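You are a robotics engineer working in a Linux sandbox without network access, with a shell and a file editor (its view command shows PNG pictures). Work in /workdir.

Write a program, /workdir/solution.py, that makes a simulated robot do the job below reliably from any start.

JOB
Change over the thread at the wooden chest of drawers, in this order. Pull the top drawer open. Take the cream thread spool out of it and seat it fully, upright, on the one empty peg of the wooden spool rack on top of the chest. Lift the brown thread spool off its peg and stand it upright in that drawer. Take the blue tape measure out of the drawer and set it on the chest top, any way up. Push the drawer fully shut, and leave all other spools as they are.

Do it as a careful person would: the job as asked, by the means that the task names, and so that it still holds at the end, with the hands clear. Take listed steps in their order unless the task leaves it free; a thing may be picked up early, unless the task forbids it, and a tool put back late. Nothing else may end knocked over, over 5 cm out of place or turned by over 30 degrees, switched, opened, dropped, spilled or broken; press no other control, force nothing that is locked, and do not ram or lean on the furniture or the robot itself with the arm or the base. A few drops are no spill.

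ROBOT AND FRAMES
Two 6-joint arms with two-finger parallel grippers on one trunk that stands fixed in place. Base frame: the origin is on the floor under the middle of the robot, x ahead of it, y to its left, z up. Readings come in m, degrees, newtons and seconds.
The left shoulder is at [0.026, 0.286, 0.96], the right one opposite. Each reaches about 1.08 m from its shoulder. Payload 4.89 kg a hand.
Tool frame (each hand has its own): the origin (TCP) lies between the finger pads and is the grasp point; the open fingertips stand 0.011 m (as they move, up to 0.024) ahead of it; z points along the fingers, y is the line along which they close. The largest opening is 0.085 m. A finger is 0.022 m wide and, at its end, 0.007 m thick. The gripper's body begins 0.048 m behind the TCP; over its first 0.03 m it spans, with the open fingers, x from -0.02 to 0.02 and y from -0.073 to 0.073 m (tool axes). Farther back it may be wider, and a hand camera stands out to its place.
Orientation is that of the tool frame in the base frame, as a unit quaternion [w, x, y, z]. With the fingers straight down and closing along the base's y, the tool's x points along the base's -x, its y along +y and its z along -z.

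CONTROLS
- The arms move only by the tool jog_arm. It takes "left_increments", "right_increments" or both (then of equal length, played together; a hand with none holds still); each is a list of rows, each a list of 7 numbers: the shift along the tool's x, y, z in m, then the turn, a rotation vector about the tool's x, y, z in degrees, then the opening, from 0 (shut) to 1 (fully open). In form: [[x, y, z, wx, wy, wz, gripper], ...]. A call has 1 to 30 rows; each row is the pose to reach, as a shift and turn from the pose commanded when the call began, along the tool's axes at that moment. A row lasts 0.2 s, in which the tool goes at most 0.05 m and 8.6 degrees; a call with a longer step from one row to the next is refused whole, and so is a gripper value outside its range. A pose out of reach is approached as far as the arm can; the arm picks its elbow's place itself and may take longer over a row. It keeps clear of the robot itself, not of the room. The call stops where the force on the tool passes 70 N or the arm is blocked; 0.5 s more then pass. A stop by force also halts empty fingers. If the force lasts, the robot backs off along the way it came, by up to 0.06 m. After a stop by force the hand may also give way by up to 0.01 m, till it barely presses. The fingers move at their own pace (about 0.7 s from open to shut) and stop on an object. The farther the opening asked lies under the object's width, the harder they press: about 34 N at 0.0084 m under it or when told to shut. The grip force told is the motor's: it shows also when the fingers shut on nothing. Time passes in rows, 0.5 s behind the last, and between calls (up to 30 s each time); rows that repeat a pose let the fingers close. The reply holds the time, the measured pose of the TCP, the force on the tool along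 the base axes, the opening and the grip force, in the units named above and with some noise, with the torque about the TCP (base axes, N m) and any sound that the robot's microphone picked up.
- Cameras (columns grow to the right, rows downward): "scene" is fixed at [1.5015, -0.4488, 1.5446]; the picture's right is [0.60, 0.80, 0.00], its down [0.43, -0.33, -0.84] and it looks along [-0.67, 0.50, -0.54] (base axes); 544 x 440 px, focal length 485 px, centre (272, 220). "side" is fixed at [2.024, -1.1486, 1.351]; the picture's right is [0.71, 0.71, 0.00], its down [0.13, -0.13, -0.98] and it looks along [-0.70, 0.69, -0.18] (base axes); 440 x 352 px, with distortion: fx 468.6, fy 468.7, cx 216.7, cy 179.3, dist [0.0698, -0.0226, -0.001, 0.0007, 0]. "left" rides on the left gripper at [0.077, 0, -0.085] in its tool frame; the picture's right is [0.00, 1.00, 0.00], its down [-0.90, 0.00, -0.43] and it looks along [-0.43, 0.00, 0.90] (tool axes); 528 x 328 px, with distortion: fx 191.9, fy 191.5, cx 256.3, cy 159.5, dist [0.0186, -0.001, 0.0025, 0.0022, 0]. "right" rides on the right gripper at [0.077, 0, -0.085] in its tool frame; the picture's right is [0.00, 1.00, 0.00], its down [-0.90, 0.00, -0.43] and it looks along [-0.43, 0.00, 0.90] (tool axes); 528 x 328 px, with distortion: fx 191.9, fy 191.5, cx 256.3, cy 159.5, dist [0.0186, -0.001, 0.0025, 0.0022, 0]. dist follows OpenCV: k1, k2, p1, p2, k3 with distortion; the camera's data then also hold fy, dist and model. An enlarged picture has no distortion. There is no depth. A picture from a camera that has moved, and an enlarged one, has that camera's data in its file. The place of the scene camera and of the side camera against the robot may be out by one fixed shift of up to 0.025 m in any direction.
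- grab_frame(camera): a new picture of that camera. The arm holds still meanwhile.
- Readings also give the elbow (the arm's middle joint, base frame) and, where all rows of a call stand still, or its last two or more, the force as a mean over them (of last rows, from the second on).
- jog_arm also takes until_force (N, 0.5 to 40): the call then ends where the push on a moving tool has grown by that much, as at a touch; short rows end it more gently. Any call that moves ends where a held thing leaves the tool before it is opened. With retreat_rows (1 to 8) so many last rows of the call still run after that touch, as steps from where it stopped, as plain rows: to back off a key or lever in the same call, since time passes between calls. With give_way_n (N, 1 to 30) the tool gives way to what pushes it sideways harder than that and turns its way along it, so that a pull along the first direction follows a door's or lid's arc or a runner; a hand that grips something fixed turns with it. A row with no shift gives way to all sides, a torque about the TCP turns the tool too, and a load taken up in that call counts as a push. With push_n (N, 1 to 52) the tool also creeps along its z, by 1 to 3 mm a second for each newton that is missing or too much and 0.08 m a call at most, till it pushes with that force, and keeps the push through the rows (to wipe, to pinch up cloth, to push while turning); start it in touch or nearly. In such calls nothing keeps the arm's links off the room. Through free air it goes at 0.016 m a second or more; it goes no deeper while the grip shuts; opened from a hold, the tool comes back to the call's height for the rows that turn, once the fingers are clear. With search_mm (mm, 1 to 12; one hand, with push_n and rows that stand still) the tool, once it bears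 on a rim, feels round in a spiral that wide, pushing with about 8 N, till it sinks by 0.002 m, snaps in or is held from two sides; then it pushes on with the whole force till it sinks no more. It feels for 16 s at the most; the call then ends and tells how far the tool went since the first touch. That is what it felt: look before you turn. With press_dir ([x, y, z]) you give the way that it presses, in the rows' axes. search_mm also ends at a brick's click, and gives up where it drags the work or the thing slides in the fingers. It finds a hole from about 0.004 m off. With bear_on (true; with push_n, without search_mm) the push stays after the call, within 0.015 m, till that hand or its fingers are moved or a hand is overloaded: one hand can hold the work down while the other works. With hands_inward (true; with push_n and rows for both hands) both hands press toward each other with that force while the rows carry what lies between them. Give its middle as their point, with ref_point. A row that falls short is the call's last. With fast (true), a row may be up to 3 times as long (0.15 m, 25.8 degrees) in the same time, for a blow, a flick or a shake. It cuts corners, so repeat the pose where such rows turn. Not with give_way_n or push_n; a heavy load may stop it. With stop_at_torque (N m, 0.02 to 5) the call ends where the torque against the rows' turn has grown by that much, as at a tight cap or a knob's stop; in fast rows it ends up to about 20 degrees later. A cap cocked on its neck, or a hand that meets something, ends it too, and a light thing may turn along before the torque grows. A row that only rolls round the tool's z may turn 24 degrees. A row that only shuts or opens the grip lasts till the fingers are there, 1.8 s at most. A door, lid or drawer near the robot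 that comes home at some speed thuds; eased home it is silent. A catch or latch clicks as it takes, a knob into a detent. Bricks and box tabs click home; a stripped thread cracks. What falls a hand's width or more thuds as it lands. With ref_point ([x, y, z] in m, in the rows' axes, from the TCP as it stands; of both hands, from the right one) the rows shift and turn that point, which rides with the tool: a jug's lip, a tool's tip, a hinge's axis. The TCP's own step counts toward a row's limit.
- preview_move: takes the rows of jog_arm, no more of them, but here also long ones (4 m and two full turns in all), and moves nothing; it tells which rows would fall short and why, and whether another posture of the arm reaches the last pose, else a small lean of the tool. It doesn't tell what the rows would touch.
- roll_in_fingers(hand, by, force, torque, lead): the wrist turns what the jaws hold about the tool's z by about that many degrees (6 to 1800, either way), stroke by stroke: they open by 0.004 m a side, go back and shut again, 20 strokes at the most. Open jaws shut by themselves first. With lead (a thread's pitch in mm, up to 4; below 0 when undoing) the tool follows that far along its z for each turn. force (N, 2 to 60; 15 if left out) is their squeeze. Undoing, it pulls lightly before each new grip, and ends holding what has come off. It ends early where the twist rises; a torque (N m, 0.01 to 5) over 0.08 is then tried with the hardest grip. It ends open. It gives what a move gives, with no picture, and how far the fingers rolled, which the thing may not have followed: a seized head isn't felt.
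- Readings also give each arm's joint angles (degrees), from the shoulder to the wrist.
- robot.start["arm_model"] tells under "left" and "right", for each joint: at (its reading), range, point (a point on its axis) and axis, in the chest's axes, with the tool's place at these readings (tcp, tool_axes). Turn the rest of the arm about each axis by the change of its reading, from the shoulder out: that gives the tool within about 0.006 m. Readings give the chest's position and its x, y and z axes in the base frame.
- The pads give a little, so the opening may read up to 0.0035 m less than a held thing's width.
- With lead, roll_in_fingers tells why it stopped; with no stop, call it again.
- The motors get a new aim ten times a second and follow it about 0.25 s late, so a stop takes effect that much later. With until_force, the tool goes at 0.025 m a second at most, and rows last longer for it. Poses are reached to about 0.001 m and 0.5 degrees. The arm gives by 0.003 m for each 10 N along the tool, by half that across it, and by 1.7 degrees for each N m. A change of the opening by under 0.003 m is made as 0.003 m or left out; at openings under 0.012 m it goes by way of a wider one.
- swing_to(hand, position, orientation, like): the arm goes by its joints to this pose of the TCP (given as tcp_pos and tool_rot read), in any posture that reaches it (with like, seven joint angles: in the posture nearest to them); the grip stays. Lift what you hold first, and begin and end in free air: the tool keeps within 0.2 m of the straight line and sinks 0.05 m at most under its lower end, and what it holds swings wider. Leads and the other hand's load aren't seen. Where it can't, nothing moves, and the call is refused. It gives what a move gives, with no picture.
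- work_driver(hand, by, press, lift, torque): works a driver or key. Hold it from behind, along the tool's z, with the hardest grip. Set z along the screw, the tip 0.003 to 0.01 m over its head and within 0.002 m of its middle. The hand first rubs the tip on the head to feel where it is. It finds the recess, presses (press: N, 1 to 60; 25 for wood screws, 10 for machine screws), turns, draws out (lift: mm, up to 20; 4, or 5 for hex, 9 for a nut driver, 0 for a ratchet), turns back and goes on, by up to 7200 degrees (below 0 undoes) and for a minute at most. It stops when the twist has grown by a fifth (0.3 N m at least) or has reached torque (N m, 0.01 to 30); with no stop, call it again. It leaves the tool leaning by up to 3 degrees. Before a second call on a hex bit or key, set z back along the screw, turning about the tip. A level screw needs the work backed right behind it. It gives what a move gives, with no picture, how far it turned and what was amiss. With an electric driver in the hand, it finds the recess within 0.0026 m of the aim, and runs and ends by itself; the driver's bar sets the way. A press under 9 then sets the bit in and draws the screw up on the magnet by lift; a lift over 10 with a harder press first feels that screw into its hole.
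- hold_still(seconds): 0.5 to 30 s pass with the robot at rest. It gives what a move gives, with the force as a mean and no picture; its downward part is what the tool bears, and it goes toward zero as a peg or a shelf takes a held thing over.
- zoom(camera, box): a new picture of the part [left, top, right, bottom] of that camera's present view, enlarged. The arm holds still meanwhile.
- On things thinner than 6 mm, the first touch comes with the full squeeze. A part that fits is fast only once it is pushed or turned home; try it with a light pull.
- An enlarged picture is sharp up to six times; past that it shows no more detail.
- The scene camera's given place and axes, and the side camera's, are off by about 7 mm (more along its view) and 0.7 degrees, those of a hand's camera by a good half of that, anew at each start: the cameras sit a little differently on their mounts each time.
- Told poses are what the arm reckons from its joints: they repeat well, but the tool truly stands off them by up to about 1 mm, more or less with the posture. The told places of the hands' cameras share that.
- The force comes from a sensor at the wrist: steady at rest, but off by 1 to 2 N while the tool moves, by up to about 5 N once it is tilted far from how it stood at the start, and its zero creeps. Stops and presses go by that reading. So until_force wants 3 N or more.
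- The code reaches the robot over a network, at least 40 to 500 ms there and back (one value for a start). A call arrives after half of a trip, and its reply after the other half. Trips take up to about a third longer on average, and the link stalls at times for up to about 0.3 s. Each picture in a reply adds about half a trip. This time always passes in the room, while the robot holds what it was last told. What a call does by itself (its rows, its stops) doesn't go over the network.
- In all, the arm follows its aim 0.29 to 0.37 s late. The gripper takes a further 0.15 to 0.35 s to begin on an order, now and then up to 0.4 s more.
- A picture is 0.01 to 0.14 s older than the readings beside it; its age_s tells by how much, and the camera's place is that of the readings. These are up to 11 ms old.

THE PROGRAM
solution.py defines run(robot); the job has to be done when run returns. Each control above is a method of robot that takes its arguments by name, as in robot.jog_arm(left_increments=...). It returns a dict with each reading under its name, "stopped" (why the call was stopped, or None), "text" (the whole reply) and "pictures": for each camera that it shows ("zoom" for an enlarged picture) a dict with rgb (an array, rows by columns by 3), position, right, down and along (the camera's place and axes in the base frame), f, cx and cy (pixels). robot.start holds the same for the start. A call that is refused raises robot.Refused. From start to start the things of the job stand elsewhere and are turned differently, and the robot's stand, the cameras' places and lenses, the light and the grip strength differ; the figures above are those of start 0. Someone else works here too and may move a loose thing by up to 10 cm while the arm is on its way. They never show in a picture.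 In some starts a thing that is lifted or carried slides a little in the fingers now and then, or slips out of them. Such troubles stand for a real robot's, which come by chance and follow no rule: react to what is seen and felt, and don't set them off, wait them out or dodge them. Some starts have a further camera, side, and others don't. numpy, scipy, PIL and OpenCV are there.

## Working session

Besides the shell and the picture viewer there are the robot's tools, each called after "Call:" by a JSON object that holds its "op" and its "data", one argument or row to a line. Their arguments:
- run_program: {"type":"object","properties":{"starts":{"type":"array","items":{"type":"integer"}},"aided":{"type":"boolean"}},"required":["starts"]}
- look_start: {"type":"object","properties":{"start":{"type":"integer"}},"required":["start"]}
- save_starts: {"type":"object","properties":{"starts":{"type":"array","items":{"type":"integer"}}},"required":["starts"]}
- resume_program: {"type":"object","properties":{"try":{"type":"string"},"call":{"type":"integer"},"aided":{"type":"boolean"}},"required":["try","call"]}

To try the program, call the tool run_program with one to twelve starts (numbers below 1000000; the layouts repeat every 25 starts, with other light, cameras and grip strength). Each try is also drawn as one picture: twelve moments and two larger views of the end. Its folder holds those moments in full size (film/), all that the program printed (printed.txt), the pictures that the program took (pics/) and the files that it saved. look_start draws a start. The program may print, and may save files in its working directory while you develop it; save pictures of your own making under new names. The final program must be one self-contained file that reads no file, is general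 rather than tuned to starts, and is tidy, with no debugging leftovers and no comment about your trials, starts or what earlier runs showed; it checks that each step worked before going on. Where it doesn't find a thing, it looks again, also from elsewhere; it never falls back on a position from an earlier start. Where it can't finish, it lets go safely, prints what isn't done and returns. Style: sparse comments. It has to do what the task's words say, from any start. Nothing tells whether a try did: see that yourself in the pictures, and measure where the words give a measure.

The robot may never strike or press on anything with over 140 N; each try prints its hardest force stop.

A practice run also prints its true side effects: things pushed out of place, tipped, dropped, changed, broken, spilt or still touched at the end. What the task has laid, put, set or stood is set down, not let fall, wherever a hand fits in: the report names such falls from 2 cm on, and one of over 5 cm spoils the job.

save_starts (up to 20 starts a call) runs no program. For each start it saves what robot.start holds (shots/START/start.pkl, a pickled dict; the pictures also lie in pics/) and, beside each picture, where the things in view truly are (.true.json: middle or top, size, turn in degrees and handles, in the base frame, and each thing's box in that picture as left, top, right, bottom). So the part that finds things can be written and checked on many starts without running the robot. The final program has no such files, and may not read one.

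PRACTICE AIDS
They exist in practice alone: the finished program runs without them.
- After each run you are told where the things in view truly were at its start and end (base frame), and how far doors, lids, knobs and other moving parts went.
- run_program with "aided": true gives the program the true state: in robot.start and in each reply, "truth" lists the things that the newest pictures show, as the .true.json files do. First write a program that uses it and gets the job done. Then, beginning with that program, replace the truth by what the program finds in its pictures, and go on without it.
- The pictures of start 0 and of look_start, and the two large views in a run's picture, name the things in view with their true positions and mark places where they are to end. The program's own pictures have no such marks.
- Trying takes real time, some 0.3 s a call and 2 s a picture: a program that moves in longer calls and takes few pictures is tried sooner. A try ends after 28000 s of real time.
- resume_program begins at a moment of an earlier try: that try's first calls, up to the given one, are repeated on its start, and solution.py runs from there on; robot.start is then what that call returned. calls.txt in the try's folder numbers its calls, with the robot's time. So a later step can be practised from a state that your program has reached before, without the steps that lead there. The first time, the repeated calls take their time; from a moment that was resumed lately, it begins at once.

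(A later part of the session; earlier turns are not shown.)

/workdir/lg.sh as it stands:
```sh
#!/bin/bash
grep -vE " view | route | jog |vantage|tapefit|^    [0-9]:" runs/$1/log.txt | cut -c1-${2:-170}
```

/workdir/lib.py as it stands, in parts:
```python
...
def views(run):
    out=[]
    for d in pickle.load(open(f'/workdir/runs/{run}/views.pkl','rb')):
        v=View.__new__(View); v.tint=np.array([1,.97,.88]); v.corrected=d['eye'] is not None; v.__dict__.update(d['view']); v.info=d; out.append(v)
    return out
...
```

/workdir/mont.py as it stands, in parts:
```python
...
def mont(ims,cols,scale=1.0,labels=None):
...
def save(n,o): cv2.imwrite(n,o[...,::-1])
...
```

Call:
{"op": "run_program", "data": {
  "starts": [26,31,30,33],
  "aided": true
}}

```text
start 26: the program ran to its end; ended at 470 s after 163 calls; force stops 0; side effects: spool brown tipped; picture: runs/021_start26/film.png
truly, at the start (base frame, m): top notions chest drawer middle [0.797, 0.051, 0.81], slid to 0.0 (shut 0.0, open 0.343); free peg top [0.904, 0.33, 0.962], turned -135.0 degrees; thread spool middle [1.019, 0.151, 0.989], turned -135.0 degrees; notions chest top top [0.845, 0.004, 0.95], turned -135.0 degrees; measuring jug middle [0.704, -0.138, 1.022], turned -135.0 degrees
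truly, at the end (base frame, m): top notions chest drawer middle [0.797, 0.051, 0.81], slid to -0.0 (shut 0.0, open 0.343); thread spool middle [0.904, 0.331, 0.989], turned -143.0 degrees; free peg top [0.904, 0.33, 0.962], turned -135.0 degrees; thread spool middle [0.821, -0.057, 0.796], turned -111.0 degrees; tape measure middle [0.834, 0.228, 0.983], turned 136.0 degrees; notions chest top top [0.845, 0.004, 0.95], turned -135.0 degrees; measuring jug middle [0.704, -0.138, 1.022], turned -135.0 degrees
truly, parts that move: top notions chest drawer slides from 0 (shut) to 343 (open) mm: 0 at the start, 0 to 343 on the way, -0 at the end; second notions chest drawer slides from 0 (shut) to 343 (open) mm: 0 at the start, 0 to 0 on the way, 0 at the end
stow brown: injected drop
Done.

start 31: the program ran to its end; ended at 406 s after 180 calls; force stops 0; side effects: none; picture: runs/021_start31/film.png
truly, at the start (base frame, m): top notions chest drawer middle [0.797, 0.051, 0.81], slid to 0.0 (shut 0.0, open 0.343); free peg top [0.904, 0.33, 0.962], turned -135.0 degrees; thread spool middle [1.019, 0.151, 0.989], turned -135.0 degrees; notions chest top top [0.845, 0.004, 0.95], turned -135.0 degrees; measuring jug middle [0.704, -0.138, 1.022], turned -135.0 degrees; fabric offcut middle [0.847, 0.012, 0.951], its own corners [[1.019, -0.011, 0.95], [0.847, 0.175, 0.952], [0.692, 0.04, 0.951], [0.864, -0.145, 0.955]], 100% lying open
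truly, at the end (base frame, m): top notions chest drawer middle [0.797, 0.051, 0.81], slid to -0.0 (shut 0.0, open 0.343); thread spool middle [0.906, 0.33, 0.989], turned -139.0 degrees; free peg top [0.904, 0.33, 0.962], turned -135.0 degrees; thread spool middle [0.78, -0.101, 0.796], turned -22.0 degrees; tape measure middle [0.835, 0.227, 0.983], turned 105.0 degrees; notions chest top top [0.845, 0.004, 0.95], turned -135.0 degrees; measuring jug middle [0.704, -0.138, 1.022], turned -135.0 degrees; fabric offcut middle [0.847, 0.012, 0.951], its own corners [[1.019, -0.011, 0.95], [0.847, 0.175, 0.952], [0.692, 0.04, 0.951], [0.864, -0.145, 0.955]], 100% lying open
truly, parts that move: top notions chest drawer slides from 0 (shut) to 343 (open) mm: 0 at the start, 0 to 343 on the way, -0 at the end; second notions chest drawer slides from 0 (shut) to 343 (open) mm: 0 at the start, 0 to 0 on the way, 0 at the end
stow brown: injected drop
Done.

start 30: the program ran to its end; ended at 625 s after 273 calls; force stops 0; side effects: spool cream tipped; picture: runs/021_start30/film.png
truly, at the start (base frame, m): top notions chest drawer middle [1.0, 0.228, 0.81], slid to 0.0 (shut 0.0, open 0.343); free peg top [0.727, 0.106, 0.962], turned 0.0 degrees; thread spool middle [0.773, 0.314, 0.989], turned 0.0 degrees; notions chest top top [1.0, 0.295, 0.95], turned 0.0 degrees; thread spool middle [0.727, 0.262, 0.989], turned 0.0 degrees; thread spool middle [0.727, 0.21, 0.989], turned 0.0 degrees; thread spool middle [0.727, 0.314, 0.989], turned 0.0 degrees; thread spool middle [0.727, 0.158, 0.989], turned 0.0 degrees; thread spool middle [0.773, 0.262, 0.989], turned 0.0 degrees; thread spool middle [0.773, 0.21, 0.989], turned 0.0 degrees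; spool rack middle [0.75, 0.21, 0.975], turned 0.0 degrees; thread spool middle [0.773, 0.158, 0.989], turned 0.0 degrees; thread spool middle [0.773, 0.106, 0.989], turned 0.0 degrees
truly, at the end (base frame, m): top notions chest drawer middle [1.0, -0.115, 0.81], slid to 0.343 (shut 0.0, open 0.343); thread spool middle [0.659, 0.167, 0.977], turned 11.0 degrees; free peg top [0.727, 0.106, 0.962], turned 0.0 degrees; thread spool middle [0.773, 0.314, 0.989], turned 0.0 degrees; top notions chest drawer inside top [1.0, -0.054, 0.769], turned 0.0 degrees; tape measure middle [0.723, -0.094, 0.803], turned -15.0 degrees; notions chest top top [1.0, 0.295, 0.95], turned 0.0 degrees; thread spool middle [0.727, 0.262, 0.989], turned 0.0 degrees; thread spool middle [0.727, 0.21, 0.989], turned 0.0 degrees; thread spool middle [0.727, 0.314, 0.989], turned 0.0 degrees; thread spool middle [0.727, 0.158, 0.989], turned 0.0 degrees; thread spool middle [0.773, 0.262, 0.989], turned 0.0 degrees; thread spool middle [0.773, 0.21, 0.989], turned 0.0 degrees; spool rack middle [0.75, 0.21, 0.975], turned 0.0 degrees; thread spool middle [0.773, 0.158, 0.989], turned 0.0 degrees; thread spool middle [0.773, 0.106, 0.989], turned 0.0 degrees
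truly, parts that move: top notions chest drawer slides from 0 (shut) to 343 (open) mm: 0 at the start, 0 to 343 on the way, 343 at the end; second notions chest drawer slides from 0 (shut) to 343 (open) mm: 0 at the start, 0 to 0 on the way, 0 at the end
seat cream: injected drop
seat cream: the rack is not as it was
seat cream: it is out of the hands' reach
seat cream: it is out of the hands' reach
seat cream: the spool was not found
seat cream: the spool was not found
Not done: seat the cream spool; stand the brown spool in the drawer; set the tape measure on the top; put right what a fall may have upset in the drawer; shut the drawer

start 33: the program ran to its end; ended at 473 s after 184 calls; force stops 0; side effects: none; picture: runs/021_start33/film.png
truly, at the start (base frame, m): top notions chest drawer middle [1.0, 0.228, 0.81], slid to 0.0 (shut 0.0, open 0.343); free peg top [0.727, 0.106, 0.962], turned 0.0 degrees; thread spool middle [0.773, 0.314, 0.989], turned 0.0 degrees; notions chest top top [1.0, 0.295, 0.95], turned 0.0 degrees; thread spool middle [0.727, 0.21, 0.989], turned 0.0 degrees; thread spool middle [0.727, 0.158, 0.989], turned 0.0 degrees; thread spool middle [0.727, 0.262, 0.989], turned 0.0 degrees; thread spool middle [0.727, 0.314, 0.989], turned 0.0 degrees; thread spool middle [0.773, 0.21, 0.989], turned 0.0 degrees; thread spool middle [0.773, 0.158, 0.989], turned 0.0 degrees; spool rack middle [0.75, 0.21, 0.975], turned 0.0 degrees; thread spool middle [0.773, 0.262, 0.989], turned 0.0 degrees; thread spool middle [0.773, 0.106, 0.989], turned 0.0 degrees
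truly, at the end (base frame, m): top notions chest drawer middle [1.0, 0.228, 0.81], slid to 0.0 (shut 0.0, open 0.343); thread spool middle [0.727, 0.107, 0.989], turned 102.0 degrees; free peg top [0.727, 0.106, 0.962], turned 0.0 degrees; thread spool middle [0.702, 0.302, 0.796], turned 28.0 degrees; tape measure middle [0.852, 0.13, 0.983], turned 180.0 degrees; notions chest top top [1.0, 0.295, 0.95], turned 0.0 degrees; thread spool middle [0.727, 0.21, 0.989], turned 0.0 degrees; thread spool middle [0.727, 0.158, 0.989], turned 0.0 degrees; thread spool middle [0.727, 0.262, 0.989], turned 0.0 degrees; thread spool middle [0.727, 0.314, 0.989], turned 0.0 degrees; thread spool middle [0.773, 0.21, 0.989], turned 0.0 degrees; thread spool middle [0.773, 0.158, 0.989], turned 0.0 degrees; spool rack middle [0.75, 0.21, 0.975], turned 0.0 degrees; thread spool middle [0.773, 0.262, 0.989], turned 0.0 degrees; thread spool middle [0.773, 0.106, 0.989], turned 0.0 degrees
truly, parts that move: top notions chest drawer slides from 0 (shut) to 343 (open) mm: 0 at the start, 0 to 343 on the way, 0 at the end; second notions chest drawer slides from 0 (shut) to 343 (open) mm: 0 at the start, 0 to 0 on the way, 0 at the end
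seat cream: the right arm fell short of its way
seat cream: the fingers missed it
Done.
```

```bash
cd /workdir; ./lg.sh 021_start26 200 | sed -n '/INJECTED/,$p' | head -70
```

```text
[67 191 340] INJECTED drop [0.8015 0.2295 1.03  ]
[67 191 340] TROUBLE injected drop
[76 210 378] rack F(0.9618,0.2395,224.88) [0.8666 0.8478 0.7547] 
[79 218 393] hidden 0.1818 1.0000
[82 225 404] hidden 0.0144 0.1938
[85 230 414] hidden 0.0144 0.1818
[88 234 421] hidden 0.0000 0.0359
[88 234 429] survey 
    T([0.7018 0.4399 0.769 ],h0.0443,c[0.53 0.31 0.15])
    T([0.6337 0.3561 0.769 ],h0.0441,c[0.29 0.23 0.37])
    T([0.5631 0.2854 0.769 ],h0.0440,c[0.66 0.56 0.23])
    T([0.4927 0.215  0.769 ],h0.0445,c[0.19 0.38 0.38])
    T([0.4217 0.1441 0.769 ],h0.0438,c[0.66 0.42 0.49])
    T([0.6847 0.4785 0.769 ],h0.0670,yaw41.4)
[88 234 432] lyingfit 0.3559 [0.7013 0.3813 5.7909] [0.4547 0.4231 0.3188 0.3331]
[106 283 494] lyingfit 0.4137 [0.7014 0.3814 2.6581] [0.5352 0.5313 0.4611 0.4828]
[106 283 494] ends T([0.7013 0.3813 0.769 ],h0.0290,yaw331.8,c[0.31 0.19 0.12]) T([0.7014 0.3814 0.769 ],h0.0290,yaw332.3,c[0.31 0.19 0.12]) 1.9960
[106 283 506] plan -11.1489 left 0 [0.     0.     0.0165] [ 0.  0. -1.] False
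[109 303 524] lyingfit 0.3514 [0.7006 0.3798 2.6559] [0.4258 0.4462 0.4276 0.4383]
[109 303 524] again T([0.7013 0.3813 0.769 ],h0.0290,yaw331.8,c[0.31 0.19 0.12]) T([0.7006 0.3798 0.769 ],h0.0290,yaw332.2,c[0.31 0.19 0.12])
[113 312 533] gripped 0.0271 [-0.6  0.4 -0.3] [-0.0003  0.0006 -0.0003]
[114 315 544] bring [-0.04   -0.2955  0.769 ] -3.6522 [ 0.  0. -1.]
[118 335 567] lowered [ 0.001  -0.0001 -0.0005] [-0.2  0.5  0.4]
[121 340 573] lyingfit 0.4197 [0.6635 0.2417 0.0276] [0.4562 0.4511 0.4531 0.4382]
[121 340 573] placed T([0.6632 0.2408 0.769 ],h0.0290,yaw-0.1,c[0.31 0.19 0.12]) T([0.6635 0.2417 0.769 ],h0.0290,yaw1.6,c[0.31 0.19 0.12])
[121 340 575] plan -9.3525 left 60 [-0.0061  0.      0.021 ] [ 0.3427  0.3641 -0.866 ] False
[124 346 584] lyingfit 0.4264 [ 0.6639  0.2435 -0.0005] [0.4136 0.4494 0.4541 0.4521]
[124 346 584] again T([0.6635 0.2417 0.769 ],h0.0290,yaw1.6,c[0.31 0.19 0.12]) T([0.6639 0.2435 0.769 ],h0.0290,yaw-0.0,c[0.31 0.19 0.12])
[128 355 595] gripped 0.0271 [-0.4  0.6  0.1] [-0.0002 -0.0007 -0.0003]
[129 358 601] bring [ 0.06   -0.3155  0.769 ] 1.3580 [ 0.866  0.    -0.5  ]
[133 371 623] lowered [-0.0003  0.0005  0.0024] [-0.6  0.8  0.5]
[136 376 629] placed T([0.5782 0.1845 0.769 ],h0.0540,c[0.31 0.19 0.12]) T([0.5781 0.1852 0.769 ],h0.0540,c[0.31 0.19 0.12])
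[136 376 633] plan -0.8085 left 20 [-0.0002 -0.      0.0045] [-0.0209 -0.3414 -0.9397] False
[139 387 645] again T([0.6847 0.4785 0.769 ],h0.0670,yaw41.4) T([0.6845 0.4752 0.769 ],h0.0670,yaw41.2)
[143 398 657] gripped 0.0720 [-1.   0.3 -0.6] [0.0003 0.0003 0.0003]
[144 401 663] bring [-0.15  -0.165  0.95 ] 6.2569 [-0.342  -0.     -0.9397]
[147 412 678] lowered [ 0.0005  0.0003 -0.0001] [ 0.3  0.  -2.8]
[150 416 684] placed T([0.8333 0.2259 0.95  ],h0.0670,yaw-45.1) T([0.8336 0.2259 0.95  ],h0.0670,yaw314.4)
[150 416 685] knob [-2.4537    -inf    -inf    -inf] left -1 [-0.      0.8192 -0.5736]
[154 431 702] knob offset 0.0000
[160 460 747] slid -0.0033
```

```bash
cd /workdir; ./lg.sh 021_start30 200 | sed -n '/INJECTED/,$p' | head -120
```

```text
[61 166 289] INJECTED drop [ 0.8941 -0.0171  0.87  ]
[61 166 289] TROUBLE injected drop
[69 180 318] rack F(0.7492,0.2116,0.09) [0.8763 0.8708 0.8361] 
[72 184 327] hidden 0.0742 1.0000
[75 188 337] hidden 0.0000 0.2464
[78 192 343] hidden 0.0000 0.0574
[78 192 350] survey 
    T([ 0.7998 -0.1035  0.769 ],h0.0460,c[0.42 0.28 0.21])
    T([ 0.8984 -0.103   0.769 ],h0.0473,c[0.2  0.15 0.21])
    T([ 0.9974 -0.1029  0.769 ],h0.0469,c[0.58 0.5  0.2 ])
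    T([ 1.0961 -0.1028  0.769 ],h0.0471,c[0.14 0.29 0.3 ])
    T([ 1.1939 -0.1026  0.769 ],h0.0480,c[0.49 0.31 0.36])
    T([ 0.7221 -0.0951  0.769 ],h0.0670,yaw165.8)
[78 192 354] lyingfit 0.1166 [ 0.8691 -0.1104  2.7032] [0.1454 0.137  0.1431 0.1386]
[101 255 443] lyingfit 0.1130 [ 0.8675 -0.1068  2.8627] [0.1881 0.0557 0.0767 0.1568]
[101 255 443] ends T([ 0.8691 -0.1104  0.769 ],h0.0290,yaw154.9,c[0.75 0.69 0.55]) T([ 0.8675 -0.1068  0.769 ],h0.0290,yaw164.0,c[0.75 0.69 0.55]) -0.0591
[107 265 454] lyingfit 0.1394 [ 0.871  -0.1103  2.9001] [0.2668 0.0619 0.1228 0.0742]
[107 265 454] ends T([ 0.8691 -0.1104  0.769 ],h0.0290,yaw154.9,c[0.75 0.69 0.55]) T([ 0.871  -0.1103  0.769 ],h0.0290,yaw166.2,c[0.75 0.69 0.55]) -0.3500
[112 270 462] lyingfit 0.1399 [ 0.8679 -0.1074  2.9022] [0.2879 0.0577 0.1069 0.0882]
[112 270 462] ends T([ 0.8691 -0.1104  0.769 ],h0.0290,yaw154.9,c[0.75 0.69 0.55]) T([ 0.8679 -0.1074  0.769 ],h0.0290,yaw166.3,c[0.75 0.69 0.55]) -0.3500
[117 275 469] lyingfit 0.1265 [ 0.869  -0.1145 -0.1411] [0.0457 0.335  0.141  0.0825]
[117 275 470] ends T([ 0.8691 -0.1104  0.769 ],h0.0290,yaw154.9,c[0.75 0.69 0.55]) T([ 0.869  -0.1145  0.769 ],h0.0290,yaw171.9,c[0.75 0.69 0.55]) -0.2520
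[122 279 477] lyingfit 0.1625 [ 0.8719 -0.1109  3.0032] [0.274  0.0671 0.1828 0.0386]
[122 279 477] ends T([ 0.8691 -0.1104  0.769 ],h0.0290,yaw154.9,c[0.75 0.69 0.55]) None -0.2520
[122 279 486] plan -13.8531 right 0 [0.     0.     0.0165] [ 0.  0. -1.] False
[125 295 501] lyingfit 0.1226 [ 0.8679 -0.1078  2.7161] [0.1019 0.194  0.1022 0.1552]
[125 295 501] again T([ 0.8691 -0.1104  0.769 ],h0.0290,yaw334.9,c[0.75 0.69 0.55]) T([ 0.8679 -0.1078  0.769 ],h0.0290,yaw335.6,c[0.75 0.69 0.55])
[129 304 510] gripped 0.0592 [0.1 0.8 0. ] [-0.0004 -0.0005  0.0005]
[130 306 517] bring [-0.22   -0.2955  0.769 ] -6.5402 [ 0.  0. -1.]
[134 320 533] lowered [-0.0001 -0.0001 -0.0004] [-0.3  0.5  1.4]
[137 325 539] lyingfit 0.1124 [ 0.7803 -0.0033  0.5345] [0.2336 0.1579 0.1659 0.1579]
[137 325 539] placed T([ 0.7791 -0.0027  0.769 ],h0.0290,yaw-134.9,c[0.75 0.69 0.55]) T([ 0.7803 -0.0033  0.769 ],h0.0290,yaw210.6,c[0.75 0.69 0.55])
[137 325 540] plan -11.8422 right 65 [-0.0063  0.      0.0205] [-0.2149  0.3639 -0.9063] False
[140 332 548] lyingfit 0.0777 [ 0.7789 -0.0024  0.5672] [0.1362 0.1386 0.1401 0.1357]
[140 332 548] again T([ 0.7803 -0.0033  0.769 ],h0.0290,yaw210.6,c[0.75 0.69 0.55]) T([ 0.7789 -0.0024  0.769 ],h0.0290,yaw212.5,c[0.75 0.69 0.55])
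[144 340 556] gripped 0.0269 [-0.6  0.9 -0.2] [-0.     -0.0001  0.0002]
[145 344 560] bring [-0.34  -0.115  0.95 ] -1.7080 [ 0.4532  0.7849 -0.4226]
[149 360 584] lowered [-0.0006 -0.0002  0.0023] [-1.  -1.2 -2.2]
[152 364 590] placed T([0.6589 0.1777 0.95  ],h0.0540,c[0.75 0.69 0.55]) T([0.6583 0.1791 0.95  ],h0.0540,c[0.75 0.69 0.55])
[152 364 601] plan -8.4303 left 0 [0.    0.    0.019] [ 0.  0. -1.] False
[156 384 622] again T([0.6583 0.1791 0.95  ],h0.0540,c[0.75 0.69 0.55]) T([0.6573 0.1777 0.95  ],h0.0540,c[0.75 0.69 0.55])
[159 391 629] gripped 0.0290 [ 0.4 -0.2  0. ] [-0.0001  0.0006  0.0003]
[160 393 632] bring [-0.2725 -0.1851  0.962 ] -3.9097 [ 0.  0. -1.]
[162 396 638] rack again F(0.7492,0.2116,0.09) F(0.7492,0.2116,0.09) []
[162 396 638] TROUBLE the rack is not as it was
[170 409 661] rack F(0.7498,0.2110,0.44) [0.9199 0.9083 0.8657] 
[173 414 671] hidden 0.2392 1.0000
[176 418 678] hidden 0.0646 0.5239
[179 422 685] hidden 0.0646 0.1699
[182 425 692] hidden 0.0383 0.1005
[182 425 700] survey 
    T([ 0.9013 -0.1042  0.769 ],h0.0443,c[0.31 0.25 0.39])
    T([ 0.9993 -0.1027  0.769 ],h0.0444,c[0.61 0.52 0.19])
    T([ 1.0989 -0.102   0.769 ],h0.0444,c[0.17 0.34 0.35])
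    T([ 1.1992 -0.102   0.769 ],h0.0435,c[0.55 0.36 0.42])
    T([ 0.8001 -0.1041  0.769 ],h0.0461,c[0.62 0.36 0.22])
    T([ 0.7222 -0.0956  0.769 ],h0.0670,yaw165.6)
[182 425 700] bring [-0.34  -0.125  0.95 ] -1.2460 [ 0.  0. -1.]
[185 443 721] lowered [-0.0003 -0.      0.0005] [ 0.7 -0.3  1.3]
[188 447 726] placed T([0.6589 0.1677 0.95  ],h0.0540,c[0.75 0.69 0.55]) T([0.6582 0.1677 0.95  ],h0.0540,c[0.75 0.69 0.55])
[196 460 746] rack F(0.7494,0.2106,0.39) [0.8618 0.8535 0.8139] 
[202 476 766] hidden 0.0502 1.0000
[205 479 772] hidden 0.0048 0.0837
[205 479 775] survey 
    T([ 0.8985 -0.1044  0.769 ],h0.0524,c[0.26 0.2  0.33])
    T([ 0.7996 -0.1034  0.769 ],h0.0495,c[0.5  0.41 0.38])
    T([ 0.9931 -0.1036  0.769 ],h0.0542,c[0.57 0.48 0.16])
    T([ 1.0868 -0.1042  0.769 ],h0.0577,c[0.15 0.32 0.33])
    T([ 1.1785 -0.1046  0.769 ],h0.0613,c[0.58 0.37 0.44])
    T([ 0.7233 -0.0913  0.769 ],h0.0670,yaw164.6)
[205 479 776] TROUBLE it is out of the hands' reach
[211 489 792] rack F(0.7494,0.2122,0.09) [0.8715 0.8651 0.8139] 
[214 493 799] hidden 0.0215 1.0000
[217 496 804] hidden 0.0191 0.0215
[220 499 810] hidden 0.0000 0.0191
[220 499 816] survey 
    T([ 0.8971 -0.1042  0.769 ],h0.0524,c[0.25 0.19 0.33])
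    T([ 0.7986 -0.1031  0.769 ],h0.0500,c[0.41 0.27 0.21])
    T([ 0.99   -0.1037  0.769 ],h0.0557,c[0.59 0.5  0.16])
    T([ 1.0837 -0.104   0.769 ],h0.0582,c[0.16 0.34 0.35])
    T([ 1.1752 -0.1042  0.769 ],h0.0614,c[0.56 0.36 0.42])
    T([ 0.7247 -0.0908  0.769 ],h0.0670,yaw-16.4)
[220 499 817] TROUBLE it is out of the hands' reach
[226 514 837] rack F(0.7501,0.2118,0.12) [0.9392 0.94   0.9027] 
[229 518 845] hidden 0.0239 1.0000
[231 518 849] hidden 0.0239 0.0239
[234 524 856] hidden 0.0000 0.0239
[234 524 860] survey 
    T([ 0.8997 -0.1026  0.769 ],h0.0482,c[0.26 0.19 0.34])
    T([ 0.7996 -0.102   0.769 ],h0.0471,c[0.43 0.29 0.23])
    T([ 0.9959 -0.1016  0.769 ],h0.0492,c[0.58 0.49 0.16])
    T([ 1.0936 -0.1015  0.769 ],h0.0498,c[0.14 0.29 0.3 ])
    T([ 1.1908 -0.1013  0.769 ],h0.0505,c[0.48 0.31 0.37])
    T([ 0.7247 -0.091   0.769 ],h0.0670,yaw-18.7)
[234 524 864] lyingfit -0.0159 [ 0.7727 -0.069  -0.0633] [0.0038 0.004  0.0207 0.0045]
[239 546 889] hidden 0.1007 1.0000
[242 549 895] hidden 0.0165 0.1850
[245 553 903] hidden 0.0018 0.1429
[245 553 906] survey 
    T([0.6595 0.1685 0.95  ],h0.0430,c[0.69 0.61 0.47])
    T([1.224  0.1376 0.95  ],h0.0430,c[0.99 0.99 0.99])
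[245 553 909] lyingfit 0.0601 [0.7177 0.1211 2.4748] [0.0434 0.024  0.0103 0.0207]
[245 553 909] TROUBLE the spool was not found
[250 563 927] rack F(0.7495,0.2113,0.47) [0.9441 0.94   0.9027] 
[254 577 945] hidden 0.0957 1.0000
[257 580 952] hidden 0.0096 0.1938
[260 584 960] hidden 0.0000 0.0789
[260 584 964] survey 
    T([ 0.9019 -0.1037  0.769 ],h0.0418,c[0.46 0.43 0.49])
    T([ 1.0001 -0.1028  0.769 ],h0.0426,c[0.58 0.51 0.29])
    T([ 1.1002 -0.1027  0.769 ],h0.0430,c[0.17 0.31 0.32])
    T([ 1.2    -0.1025  0.769 ],h0.0434,c[0.5  0.32 0.38])
    T([ 0.8   -0.103  0.769],h0.0415,c[0.66 0.4  0.25])
    T([ 0.722  -0.0931  0.769 ],h0.0670,yaw-15.1)
[260 584 967] lyingfit 0.0140 [ 0.714  -0.2133  1.0046] [0.0322 0.007  0.0164 0.0019]
[265 603 987] hidden 0.1264 1.0000
[268 607 994] hidden 0.0183 0.7143
[271 610 1001] hidden 0.0092 0.0788
[271 610 1003] survey 
    T([0.6584 0.1695 0.95  ],h0.0430,c[0.7  0.64 0.54])
```

```bash
cd /workdir; ./lg.sh 021_start31 200 | sed -n '/INJECTED/,$p' | grep -E "ends|lyingfit|TROUBLE|plan|placed" | head -40; echo; ./lg.sh 021_start33 200 | sed -n '/slid/,$p' | head -70
```

```text
[67 162 304] TROUBLE injected drop
[85 193 373] lyingfit 0.3769 [0.7677 0.5196 6.201 ] [0.3538 0.2715 0.3448 0.3358]
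[102 224 429] lyingfit 0.3267 [ 0.7668  0.521  -0.0562] [0.4337 0.3566 0.436  0.454 ]
[102 224 429] ends T([0.7677 0.5196 0.769 ],h0.0290,yaw355.3,c[0.31 0.19 0.12]) T([0.7668 0.521  0.769 ],h0.0290,yaw-3.2,c[0.31 0.19 0.12]) -0.7386
[107 229 436] lyingfit 0.4631 [0.768  0.5184 3.0632] [0.4437 0.4335 0.5126 0.4889]
[107 229 437] ends T([0.7677 0.5196 0.769 ],h0.0290,yaw355.3,c[0.31 0.19 0.12]) T([0.768  0.5184 0.769 ],h0.0290,yaw355.5,c[0.31 0.19 0.12]) -0.6771
[112 236 446] lyingfit 0.4596 [ 0.7689  0.52   -0.0187] [0.4434 0.2763 0.4528 0.4478]
[112 236 446] ends T([0.7677 0.5196 0.769 ],h0.0290,yaw355.3,c[0.31 0.19 0.12]) T([0.7689 0.52   0.769 ],h0.0290,yaw-1.1,c[0.31 0.19 0.12]) -0.3352
[118 246 457] lyingfit 0.4484 [ 0.7678  0.5213 -0.085 ] [0.5244 0.5272 0.4375 0.5368]
[118 246 457] ends T([0.7677 0.5196 0.769 ],h0.0290,yaw355.3,c[0.31 0.19 0.12]) T([0.7678 0.5213 0.769 ],h0.0290,yaw-4.9,c[0.31 0.19 0.12]) -1.1749
[123 251 466] lyingfit 0.4046 [ 0.7673  0.5194 -0.0439] [0.3485 0.4152 0.4669 0.453 ]
[123 251 466] ends T([0.7677 0.5196 0.769 ],h0.0290,yaw355.3,c[0.31 0.19 0.12]) T([0.7673 0.5194 0.769 ],h0.0290,yaw-2.5,c[0.31 0.19 0.12]) -2.3676
[123 251 477] plan -21.1032 left -20 [0.     0.     0.0165] [-0.2612 -0.2208 -0.9397] False
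[127 274 498] lyingfit 0.4341 [ 0.7685  0.5186 -0.062 ] [0.4453 0.1591 0.4352 0.3997]
[139 300 536] lyingfit 0.3424 [0.7119 0.5326 0.2711] [0.4125 0.3943 0.4448 0.4165]
[139 300 536] placed T([0.7114 0.5328 0.769 ],h0.0290,yaw-164.9,c[0.31 0.19 0.12]) T([0.7119 0.5326 0.769 ],h0.0290,yaw195.5,c[0.31 0.19 0.12])
[139 300 538] plan -8.7781 left 65 [-0.0063  0.      0.0205] [-0.2084 -0.3676 -0.9063] False
[141 304 543] lyingfit 0.3458 [0.7119 0.5326 0.2754] [0.4237 0.3812 0.417  0.4048]
[153 328 576] placed T([0.5369 0.1419 0.769 ],h0.0540,c[0.31 0.19 0.12]) T([0.5373 0.1416 0.769 ],h0.0540,c[0.31 0.19 0.12])
[153 328 579] plan -1.9137 left -20 [0.0002 0.     0.0045] [-0.3323 -0.081  -0.9397] False
[167 361 618] placed T([0.8341 0.2268 0.95  ],h0.0670,yaw-254.9) T([0.834 0.226 0.95 ],h0.0670,yaw104.7)

[26 81 132] slid 0.3471
[32 90 150] calibrated right None
[36 103 175] calibrated right None
[40 117 202] calibrated right [ 0.0015  0.0005 -0.0015 -0.0013  0.0007 -0.0002]
[40 117 203] rack F(0.7505,0.2098,-0.01) [1.0458 1.1015 1.0951] 
[43 124 215] hidden 0.0263 1.0000
[46 128 224] hidden 0.0048 0.1435
[46 128 228] survey 
    T([ 1.2059 -0.1037  0.769 ],h0.0396,c[0.44 0.3  0.34])
    T([ 0.8009 -0.1034  0.769 ],h0.0416,c[0.5  0.33 0.26])
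    T([ 0.9012 -0.1037  0.769 ],h0.0421,c[0.24 0.19 0.31])
    T([ 1.0021 -0.1037  0.769 ],h0.0414,c[0.56 0.48 0.21])
    T([ 1.1036 -0.1037  0.769 ],h0.0407,c[0.17 0.33 0.33])
    T([ 0.8944 -0.0583  0.769 ],h0.0526,c[0.53 0.49 0.42])
    T([ 0.7455 -0.1641  0.769 ],h0.0670,yaw192.6)
[46 128 233] plan -9.2880 right 10 [-0.0024  0.      0.0188] [ 0.0155  0.173  -0.9848] False
[49 142 247] again T([ 0.8944 -0.0583  0.769 ],h0.0540,c[0.75 0.69 0.55]) T([ 0.8933 -0.0595  0.769 ],h0.0540,c[0.75 0.69 0.55])
[53 150 258] gripped 0.0288 [ 1.4 -0.3  0.5] [ 0.0002 -0.0004  0.0003]
[57 166 286] TROUBLE the right arm fell short of its way
[65 183 326] rack F(0.7512,0.2095,-0.13) [0.9973 1.0496 1.0285] 
[68 188 337] hidden 0.1507 1.0000
[71 192 349] hidden 0.0431 0.2943
[74 196 359] hidden 0.0096 0.1316
[74 196 363] survey 
    T([ 1.102  -0.1049  0.769 ],h0.0417,c[0.17 0.32 0.32])
    T([ 1.2031 -0.1051  0.769 ],h0.0412,c[0.51 0.34 0.38])
    T([ 0.9022 -0.1045  0.769 ],h0.0390,c[0.29 0.25 0.36])
    T([ 1.0051 -0.1045  0.769 ],h0.0368,c[0.51 0.43 0.17])
    T([ 0.7997 -0.1045  0.769 ],h0.0431,c[0.52 0.39 0.32])
    T([ 0.7457 -0.1661  0.769 ],h0.0670,yaw14.4)
[74 196 363] bring [-0.18   -0.3155  0.769 ] 2.1360 [-0.1504  0.0868 -0.9848]
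[78 212 393] lowered [ 0.0007 -0.0006  0.0002] [ 1.2 -0.6  0.4]
[81 216 401] placed T([ 0.82   -0.0206  0.769 ],h0.0540,c[0.75 0.69 0.55]) T([ 0.8221 -0.0218  0.769 ],h0.0540,c[0.75 0.69 0.55])
[87 222 416] rack F(0.7510,0.2101,-0.17) [0.9683 1.0323 1.0211] 
[90 228 423] hidden 0.0694 1.0000
[93 232 428] hidden 0.0239 0.2416
[96 237 435] hidden 0.0096 0.0311
[96 237 441] survey 
    T([ 0.8006 -0.104   0.769 ],h0.0427,c[0.57 0.39 0.31])
    T([ 0.9006 -0.1042  0.769 ],h0.0433,c[0.29 0.23 0.34])
    T([ 1.0007 -0.1043  0.769 ],h0.0434,c[0.52 0.45 0.19])
    T([ 1.1008 -0.1044  0.769 ],h0.0436,c[0.16 0.31 0.31])
    T([ 1.2    -0.1047  0.769 ],h0.0444,c[0.55 0.35 0.4 ])
    T([ 0.8225 -0.0219  0.769 ],h0.0544,c[0.63 0.59 0.5 ])
    T([ 0.7449 -0.1646  0.769 ],h0.0670,yaw192.5)
[96 237 448] plan -9.6506 right 5 [-0.0012  0.      0.0189] [ 0.0715  0.0499 -0.9962] False
[99 255 463] again T([ 0.8225 -0.0219  0.769 ],h0.0540,c[0.75 0.69 0.55]) T([ 0.822 -0.022  0.769],h0.0540,c[0.75 0.69 0.55])
[103 263 471] gripped 0.0168 [ 0.1 -0.3  0.3] [-0.0001 -0.0003  0.0001]
[103 263 471] TROUBLE the fingers missed it
[111 274 490] rack F(0.7513,0.2112,-0.14) [0.9538 1.0092 0.9989] 
[114 280 497] hidden 0.0957 1.0000
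[117 283 503] hidden 0.0144 0.4713
[120 288 509] hidden 0.0096 0.0646
[120 288 512] survey 
    T([ 0.9998 -0.1042  0.769 ],h0.0459,c[0.53 0.46 0.22])
    T([ 1.0984 -0.1043  0.769 ],h0.0471,c[0.17 0.31 0.31])
    T([ 1.1964 -0.1045  0.769 ],h0.0485,c[0.55 0.35 0.4 ])
    T([ 0.9004 -0.1041  0.769 ],h0.0447,c[0.27 0.24 0.29])
    T([ 0.8537 -0.0794  0.769 ],h0.0561,c[0.64 0.61 0.5 ])
    T([ 0.8006 -0.1042  0.769 ],h0.0421,c[0.9  0.55 0.37])
    T([ 0.7466 -0.1665  0.769 ],h0.0670,yaw16.3)
[120 288 519] plan -9.6826 right -5 [0.0012 0.     0.0189] [ 0.0858 -0.0153 -0.9962] False
[123 305 533] again T([ 0.8537 -0.0794  0.769 ],h0.0540,c[0.75 0.69 0.55]) T([ 0.8533 -0.0796  0.769 ],h0.0540,c[0.75 0.69 0.55])
[127 313 541] gripped 0.0293 [ 0.2 -0.2  0.5] [ 0.0008 -0.0004  0.0001]
[128 316 546] bring [-0.2717 -0.1875  0.962 ] -4.6034 [ 0.0714  0.05   -0.9962]
[130 320 553] rack again F(0.7513,0.2112,-0.14) F(0.7500,0.2105,-0.11) [2 3 4]
[133 329 565] lowered [ 0.0003 -0.0003 -0.0001] [-0.2  0.2  1.4]
[141 340 584] rack F(0.7506,0.2108,-0.05) [0.9731 1.0265 1.0211] 
[141 340 584] seated [0.0002 0.0008 0.    ]
[141 340 589] plan -8.5958 left -5 [0.0017 0.     0.0319] [ 0.0713 -0.0501 -0.9962] False
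```

```bash
cd /workdir; cat t51.py; grep -nE " view |ends|vantage" runs/021_start26/log.txt | sed -n '/ 234 /,$p' | head -30; grep -nE " view |ends|vantage" runs/021_start30/log.txt | sed -n '/ 192 /,$p' | head -40;  grep -nE " view |ends|vantage" runs/021_start31/log.txt | sed -n '/ 193 /,$p' | head -40
```

```text
from lib import *
import re,sys
RT=.0135
def grain(view,middle,axis,ref,step=.0004,lo=.0004,hi=.002):
    n=round(2*math.pi*RT/step); th=np.arange(n)*2*math.pi/n
    out=np.cos(th)[:,None]*ref+np.sin(th)[:,None]*np.cross(axis,ref)
    P=middle+RT*out+np.arange(-50,51)[:,None,None]*step*axis
    px=np.linalg.norm(view.origin-middle)/view.focal[0]
    rgb=view.sample(P,cv2.GaussianBlur(view.rgb.astype(np.float32),(0,0),max(.5*step/px,.3)))
    facing=dot(unit(view.origin-P),out); ok=(facing>.25)&view.shows(P)
    if ok.sum()<500: return np.zeros((2,)+ok.shape)
    ok&=unlike(rgb/255,np.median(rgb[ok],0)/255)<.2
    w=cv2.erode(ok.astype(np.float32),np.ones((5,5))); f=np.log(rgb.sum(2)+10)
    B=lambda a,s: cv2.GaussianBlur(np.tile(a,3),(0,0),s/step)[:,n:2*n]
    blur=lambda s: B(f*w,s)/(B(w,s)+1e-6)
    d=blur(lo)-blur(hi); d-=(d*w).sum(0)/(w.sum(0)+1e-6)
    if w.sum()<300: return np.zeros((2,)+ok.shape)
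    d-=((d*w).sum(1)/(w.sum(1)+1e-6))[:,None]
    s=1.5*np.median(np.abs(d[w>0])); w=w*facing*rgb.mean(2)/255/px*.0003
    return np.array([np.clip(d,-2.5*s,2.5*s)*w,w])
def match(a,b,sh=8):
    S=(a.shape[1]+20,a.shape[2]); F=lambda x: np.fft.rfft2(x,S); C=lambda x,y: np.fft.irfft2(F(x)*np.conj(F(y)),S)
    z=C(a[0],b[0])/np.sqrt(np.maximum(C(a[0]**2,b[0]**2),0)+1e-3*C(a[0]**2,b[0]**2).max())/5
    rows=np.r_[-sh:sh+1]; z=z[rows]; i=np.unravel_index(z.argmax(),z.shape); return round(float(z[i]),1),int(rows[i[0]]),round(i[1]*360/z.shape[1])
def norm(g): return np.array([g[0]/(g[1]+.3*g[1].max()),g[1]])
def rack_ref(run,s,**k):
    V=views(run); L=open(f'runs/{run}/log.txt').read().splitlines(); j=fake_job(s); tot=0; n=0; eye={}
    for v in V:
        if v.info['eye'] is not None: eye[v.info['arm']]=v.info['eye']
    for v in V:
        if 400<v.focal[0]<620 and abs(v.origin[2]-1.262)<.02:
            if not v.corrected: e=eye[v.info['arm']]; v=v.moved(e[:3],e[3:])
            t=find_discs(v,j.rack.area(np.add(RACK_HALF,.02),RACK_Z+SPOOL_H)); p=pegs_under(j.rack,t)
            if len(t)<7: continue
            n+=1
            for top,peg in zip(t,p):
                if peg>0: tot=tot+grain(v,top-UP*.027,UP,j.rack.axes[:,0],**k)
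    return norm(tot),n
if __name__=='__main__':
  refs=[]
  for run,s,res in (('016_start20',20,'right'),('020_start26',26,'wrong'),('020_start30',30,'wrong'),('020_start31',31,'wrong')):
    ref,n=rack_ref(run,s); refs.append(ref); print(run,res,n,[match(ref,r) for r in refs[:-1]])
    V=views(run)
    for l in open(f'runs/{run}/log.txt'):
        if ' view ' in l: last=int(l.split(' view ')[1].split()[0])
        if (' again ' in l or ' placed ' in l) and 'c[0.' in l and 'yaw' in l and 'None' not in l:
            t=l.split('T([')[-1]; p=np.array(t.split(']')[0].split(),float); yaw=math.radians(float(re.search(r'yaw([-\d.]+)',t)[1]))
            ax=rotm(UP*yaw)[:,1]
            print('  ',last,round(V[last].focal[0]),l[12:22],[match(ref,norm(grain(V[last],p+UP*SPOOL_R,sg*ax,UP))) for sg in (1,-1)])
  save('v/a.png',mont([np.repeat(np.clip(128+r[0]/r[0].std()*40,0,255).astype(np.uint8)[...,None],3,2) for r in refs],2,3))
185:[87 234 419]  view 32 288
186:[88 234 421]  view 33 256
197:[88 234 432] vantage left [-0.3706 -0.264   1.162 ] 7.9863
200:[91 250 447]  view 34 402
201:[91 250 448] vantage left [-0.1306 -0.2139  1.162 ] 8.6652
205:[95 265 462]  view 35 385
206:[95 265 462] vantage left [-0.1308  0.0461  1.162 ] 4.1782
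209:[98 271 470]  view 36 292
210:[100 271 474]  view 37 292
211:[100 271 474] vantage left [-0.166  -0.3682  1.009 ] 9.5483
215:[106 283 493]  view 38 952
217:[106 283 494] ends T([0.7013 0.3813 0.769 ],h0.0290,yaw331.8,c[0.31 0.19 0.12]) T([0.7014 0.3814 0.769 ],h0.0290,yaw332.3,c[0.31 0.19 0.12]) 1.9960
222:[109 303 523]  view 39 466
225:[110 303 526]  view 40 243
234:[116 328 559]  view 41 324
240:[121 340 573]  view 42 605
247:[124 346 584]  view 43 442
250:[125 346 586]  view 44 248
259:[131 364 612]  view 45 318
265:[136 376 629]  view 46 413
271:[139 387 644]  view 47 448
274:[140 387 647]  view 48 242
288:[150 416 684]  view 49 308
296:[154 431 702]  view 50 192
168:[77 192 342]  view 30 332
169:[78 192 343]  view 31 322
182:[79 207 373] vantage left [-0.4196 -0.1612  1.162 ] 8.0062
186:[83 216 388]  view 32 374
187:[83 216 388] vantage left [-0.1296 -0.1611  1.162 ] 4.7009
191:[87 228 407]  view 33 244
192:[87 228 407] vantage left [-0.1297  0.0489  1.162 ] 4.2507
196:[91 236 419]  view 34 268
197:[91 236 419] vantage left [-0.4196 -0.0012  1.162 ] 5.4374
200:[94 241 426]  view 35 360
204:[96 250 434] vantage right [-0.13  -0.295  1.009] 9.3577
207:[101 255 442]  view 36 953
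209:[101 255 443] ends T([ 0.8691 -0.1104  0.769 ],h0.0290,yaw154.9,c[0.75 0.69 0.55]) T([ 0.8675 -0.1068  0.769 ],h0.0290,yaw164.0,c[0.75 0.69 0.55]) -0.0591
210:[101 255 443] vantage right [-0.2384 -0.4032  1.009 ] 9.5108
214:[107 265 454]  view 37 952
216:[107 265 454] ends T([ 0.8691 -0.1104  0.769 ],h0.0290,yaw154.9,c[0.75 0.69 0.55]) T([ 0.871  -0.1103  0.769 ],h0.0290,yaw166.2,c[0.75 0.69 0.55]) -0.3500
217:[107 265 454] vantage right [-0.1301 -0.4033  1.009 ] 9.3174
220:[112 270 461]  view 38 954
222:[112 270 462] ends T([ 0.8691 -0.1104  0.769 ],h0.0290,yaw154.9,c[0.75 0.69 0.55]) T([ 0.8679 -0.1074  0.769 ],h0.0290,yaw166.3,c[0.75 0.69 0.55]) -0.3500
223:[112 270 463] vantage right [-0.2385 -0.5332  1.009 ] 8.2987
226:[117 275 469]  view 39 969
228:[117 275 470] ends T([ 0.8691 -0.1104  0.769 ],h0.0290,yaw154.9,c[0.75 0.69 0.55]) T([ 0.869  -0.1145  0.769 ],h0.0290,yaw171.9,c[0.75 0.69 0.55]) -0.2520
229:[117 275 470] vantage right [-0.2601 -0.4032  1.009 ] 8.0513
232:[122 279 476]  view 40 968
234:[122 279 477] ends T([ 0.8691 -0.1104  0.769 ],h0.0290,yaw154.9,c[0.75 0.69 0.55]) None -0.2520
239:[125 295 500]  view 41 538
242:[126 295 503]  view 42 276
251:[132 314 526]  view 43 244
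257:[137 325 538]  view 44 466
264:[140 332 547]  view 45 385
267:[141 332 550]  view 46 298
282:[152 364 590]  view 47 353
290:[156 384 622]  view 48 432
300:[162 396 638]  view 49 192
304:[164 400 643] vantage left [-0.2496 -0.0811  1.262 ] 9.0799
307:[166 405 651]  view 50 192
308:[167 405 653]  view 51 393
309:[167 405 653] vantage left [-0.457  -0.0837  1.262 ] 6.8034
312:[169 409 658]  view 52 192
313:[170 409 661]  view 53 503
179:[84 193 364]  view 30 266
180:[85 193 366]  view 31 313
191:[85 193 373] vantage left [-0.4208 -0.2636  1.162 ] 8.4614
194:[88 204 391]  view 32 437
195:[88 204 391] vantage left [-0.1309 -0.2132  1.162 ] 8.7148
199:[92 216 411]  view 33 385
200:[92 216 411] vantage left [-0.1311 -0.0032  1.162 ] 5.6037
203:[95 218 417]  view 34 304
204:[97 218 419]  view 35 304
205:[97 218 419] vantage left [-0.3104 -0.4188  1.009 ] 9.5028
208:[102 224 427]  view 36 966
210:[102 224 429] ends T([0.7677 0.5196 0.769 ],h0.0290,yaw355.3,c[0.31 0.19 0.12]) T([0.7668 0.521  0.769 ],h0.0290,yaw-3.2,c[0.31 0.19 0.12]) -0.7386
211:[102 224 429] vantage left [-0.1572 -0.419   1.009 ] 9.6563
214:[107 229 436]  view 37 956
216:[107 229 437] ends T([0.7677 0.5196 0.769 ],h0.0290,yaw355.3,c[0.31 0.19 0.12]) T([0.768  0.5184 0.769 ],h0.0290,yaw355.5,c[0.31 0.19 0.12]) -0.6771
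217:[107 229 437] vantage left [-0.2337 -0.3423  1.009 ] 9.1828
220:[112 236 445]  view 38 952
222:[112 236 446] ends T([0.7677 0.5196 0.769 ],h0.0290,yaw355.3,c[0.31 0.19 0.12]) T([0.7689 0.52   0.769 ],h0.0290,yaw-1.1,c[0.31 0.19 0.12]) -0.3352
223:[112 236 446] vantage left [-0.2186 -0.5108  1.009 ] 8.5916
227:[118 246 456]  view 39 954
229:[118 246 457] ends T([0.7677 0.5196 0.769 ],h0.0290,yaw355.3,c[0.31 0.19 0.12]) T([0.7678 0.5213 0.769 ],h0.0290,yaw-4.9,c[0.31 0.19 0.12]) -1.1749
230:[118 246 457] vantage left [-0.2183 -0.327   1.009 ] 8.1747
233:[123 251 465]  view 40 966
235:[123 251 466] ends T([0.7677 0.5196 0.769 ],h0.0290,yaw355.3,c[0.31 0.19 0.12]) T([0.7673 0.5194 0.769 ],h0.0290,yaw-2.5,c[0.31 0.19 0.12]) -2.3676
241:[127 274 498]  view 41 467
244:[128 274 500]  view 42 279
253:[134 290 524]  view 43 298
259:[139 300 536]  view 44 434
265:[141 304 542]  view 45 418
268:[142 304 545]  view 46 293
277:[148 319 563]  view 47 336
283:[153 328 576]  view 48 424
289:[156 336 586]  view 49 378
292:[157 336 589]  view 50 301
306:[167 361 617]  view 51 332
314:[171 371 627]  view 52 192
```

```bash
cd /workdir; cat mont.py; cat > t53.py <<'E'
from lib import *
ims=[]
for run,ids in (('021_start26',(34,35,38)),('021_start30',(32,36,37)),('021_start31',(32,36,39))):
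    V=views(run)
    ims+=[np.clip(V[i].rgb,0,255).astype(np.uint8) for i in ids]
save('v/a.png',mont(ims,3,1))
E
python3 t53.py
```

```text
import pickle,numpy as np,cv2,sys
def mont(ims,cols,scale=1.0,labels=None):
    ims=[cv2.resize(i,None,fx=scale,fy=scale,interpolation=cv2.INTER_AREA if scale<1 else cv2.INTER_CUBIC) for i in ims]
    h=max(i.shape[0] for i in ims);w=max(i.shape[1] for i in ims)
    rows=(len(ims)+cols-1)//cols
    o=np.zeros((rows*h,cols*w,3),np.uint8)
    for k,i in enumerate(ims):
        r,c=divmod(k,cols)
        o[r*h:r*h+i.shape[0],c*w:c*w+i.shape[1]]=i
        if labels: cv2.putText(o,str(labels[k]),(c*w+4,r*h+18),0,0.6,(255,255,0),2)
    return o
def save(n,o): cv2.imwrite(n,o[...,::-1])
if __name__=='__main__':
    S=[pickle.load(open(f'shots/{s}/start.pkl','rb')) for s in range(25)]
    for c in ['scene','left','right']:
        save(f'v/m_{c}.png',mont([s['pictures'][c]['rgb'] for s in S],5,0.72,list(range(25))))
```

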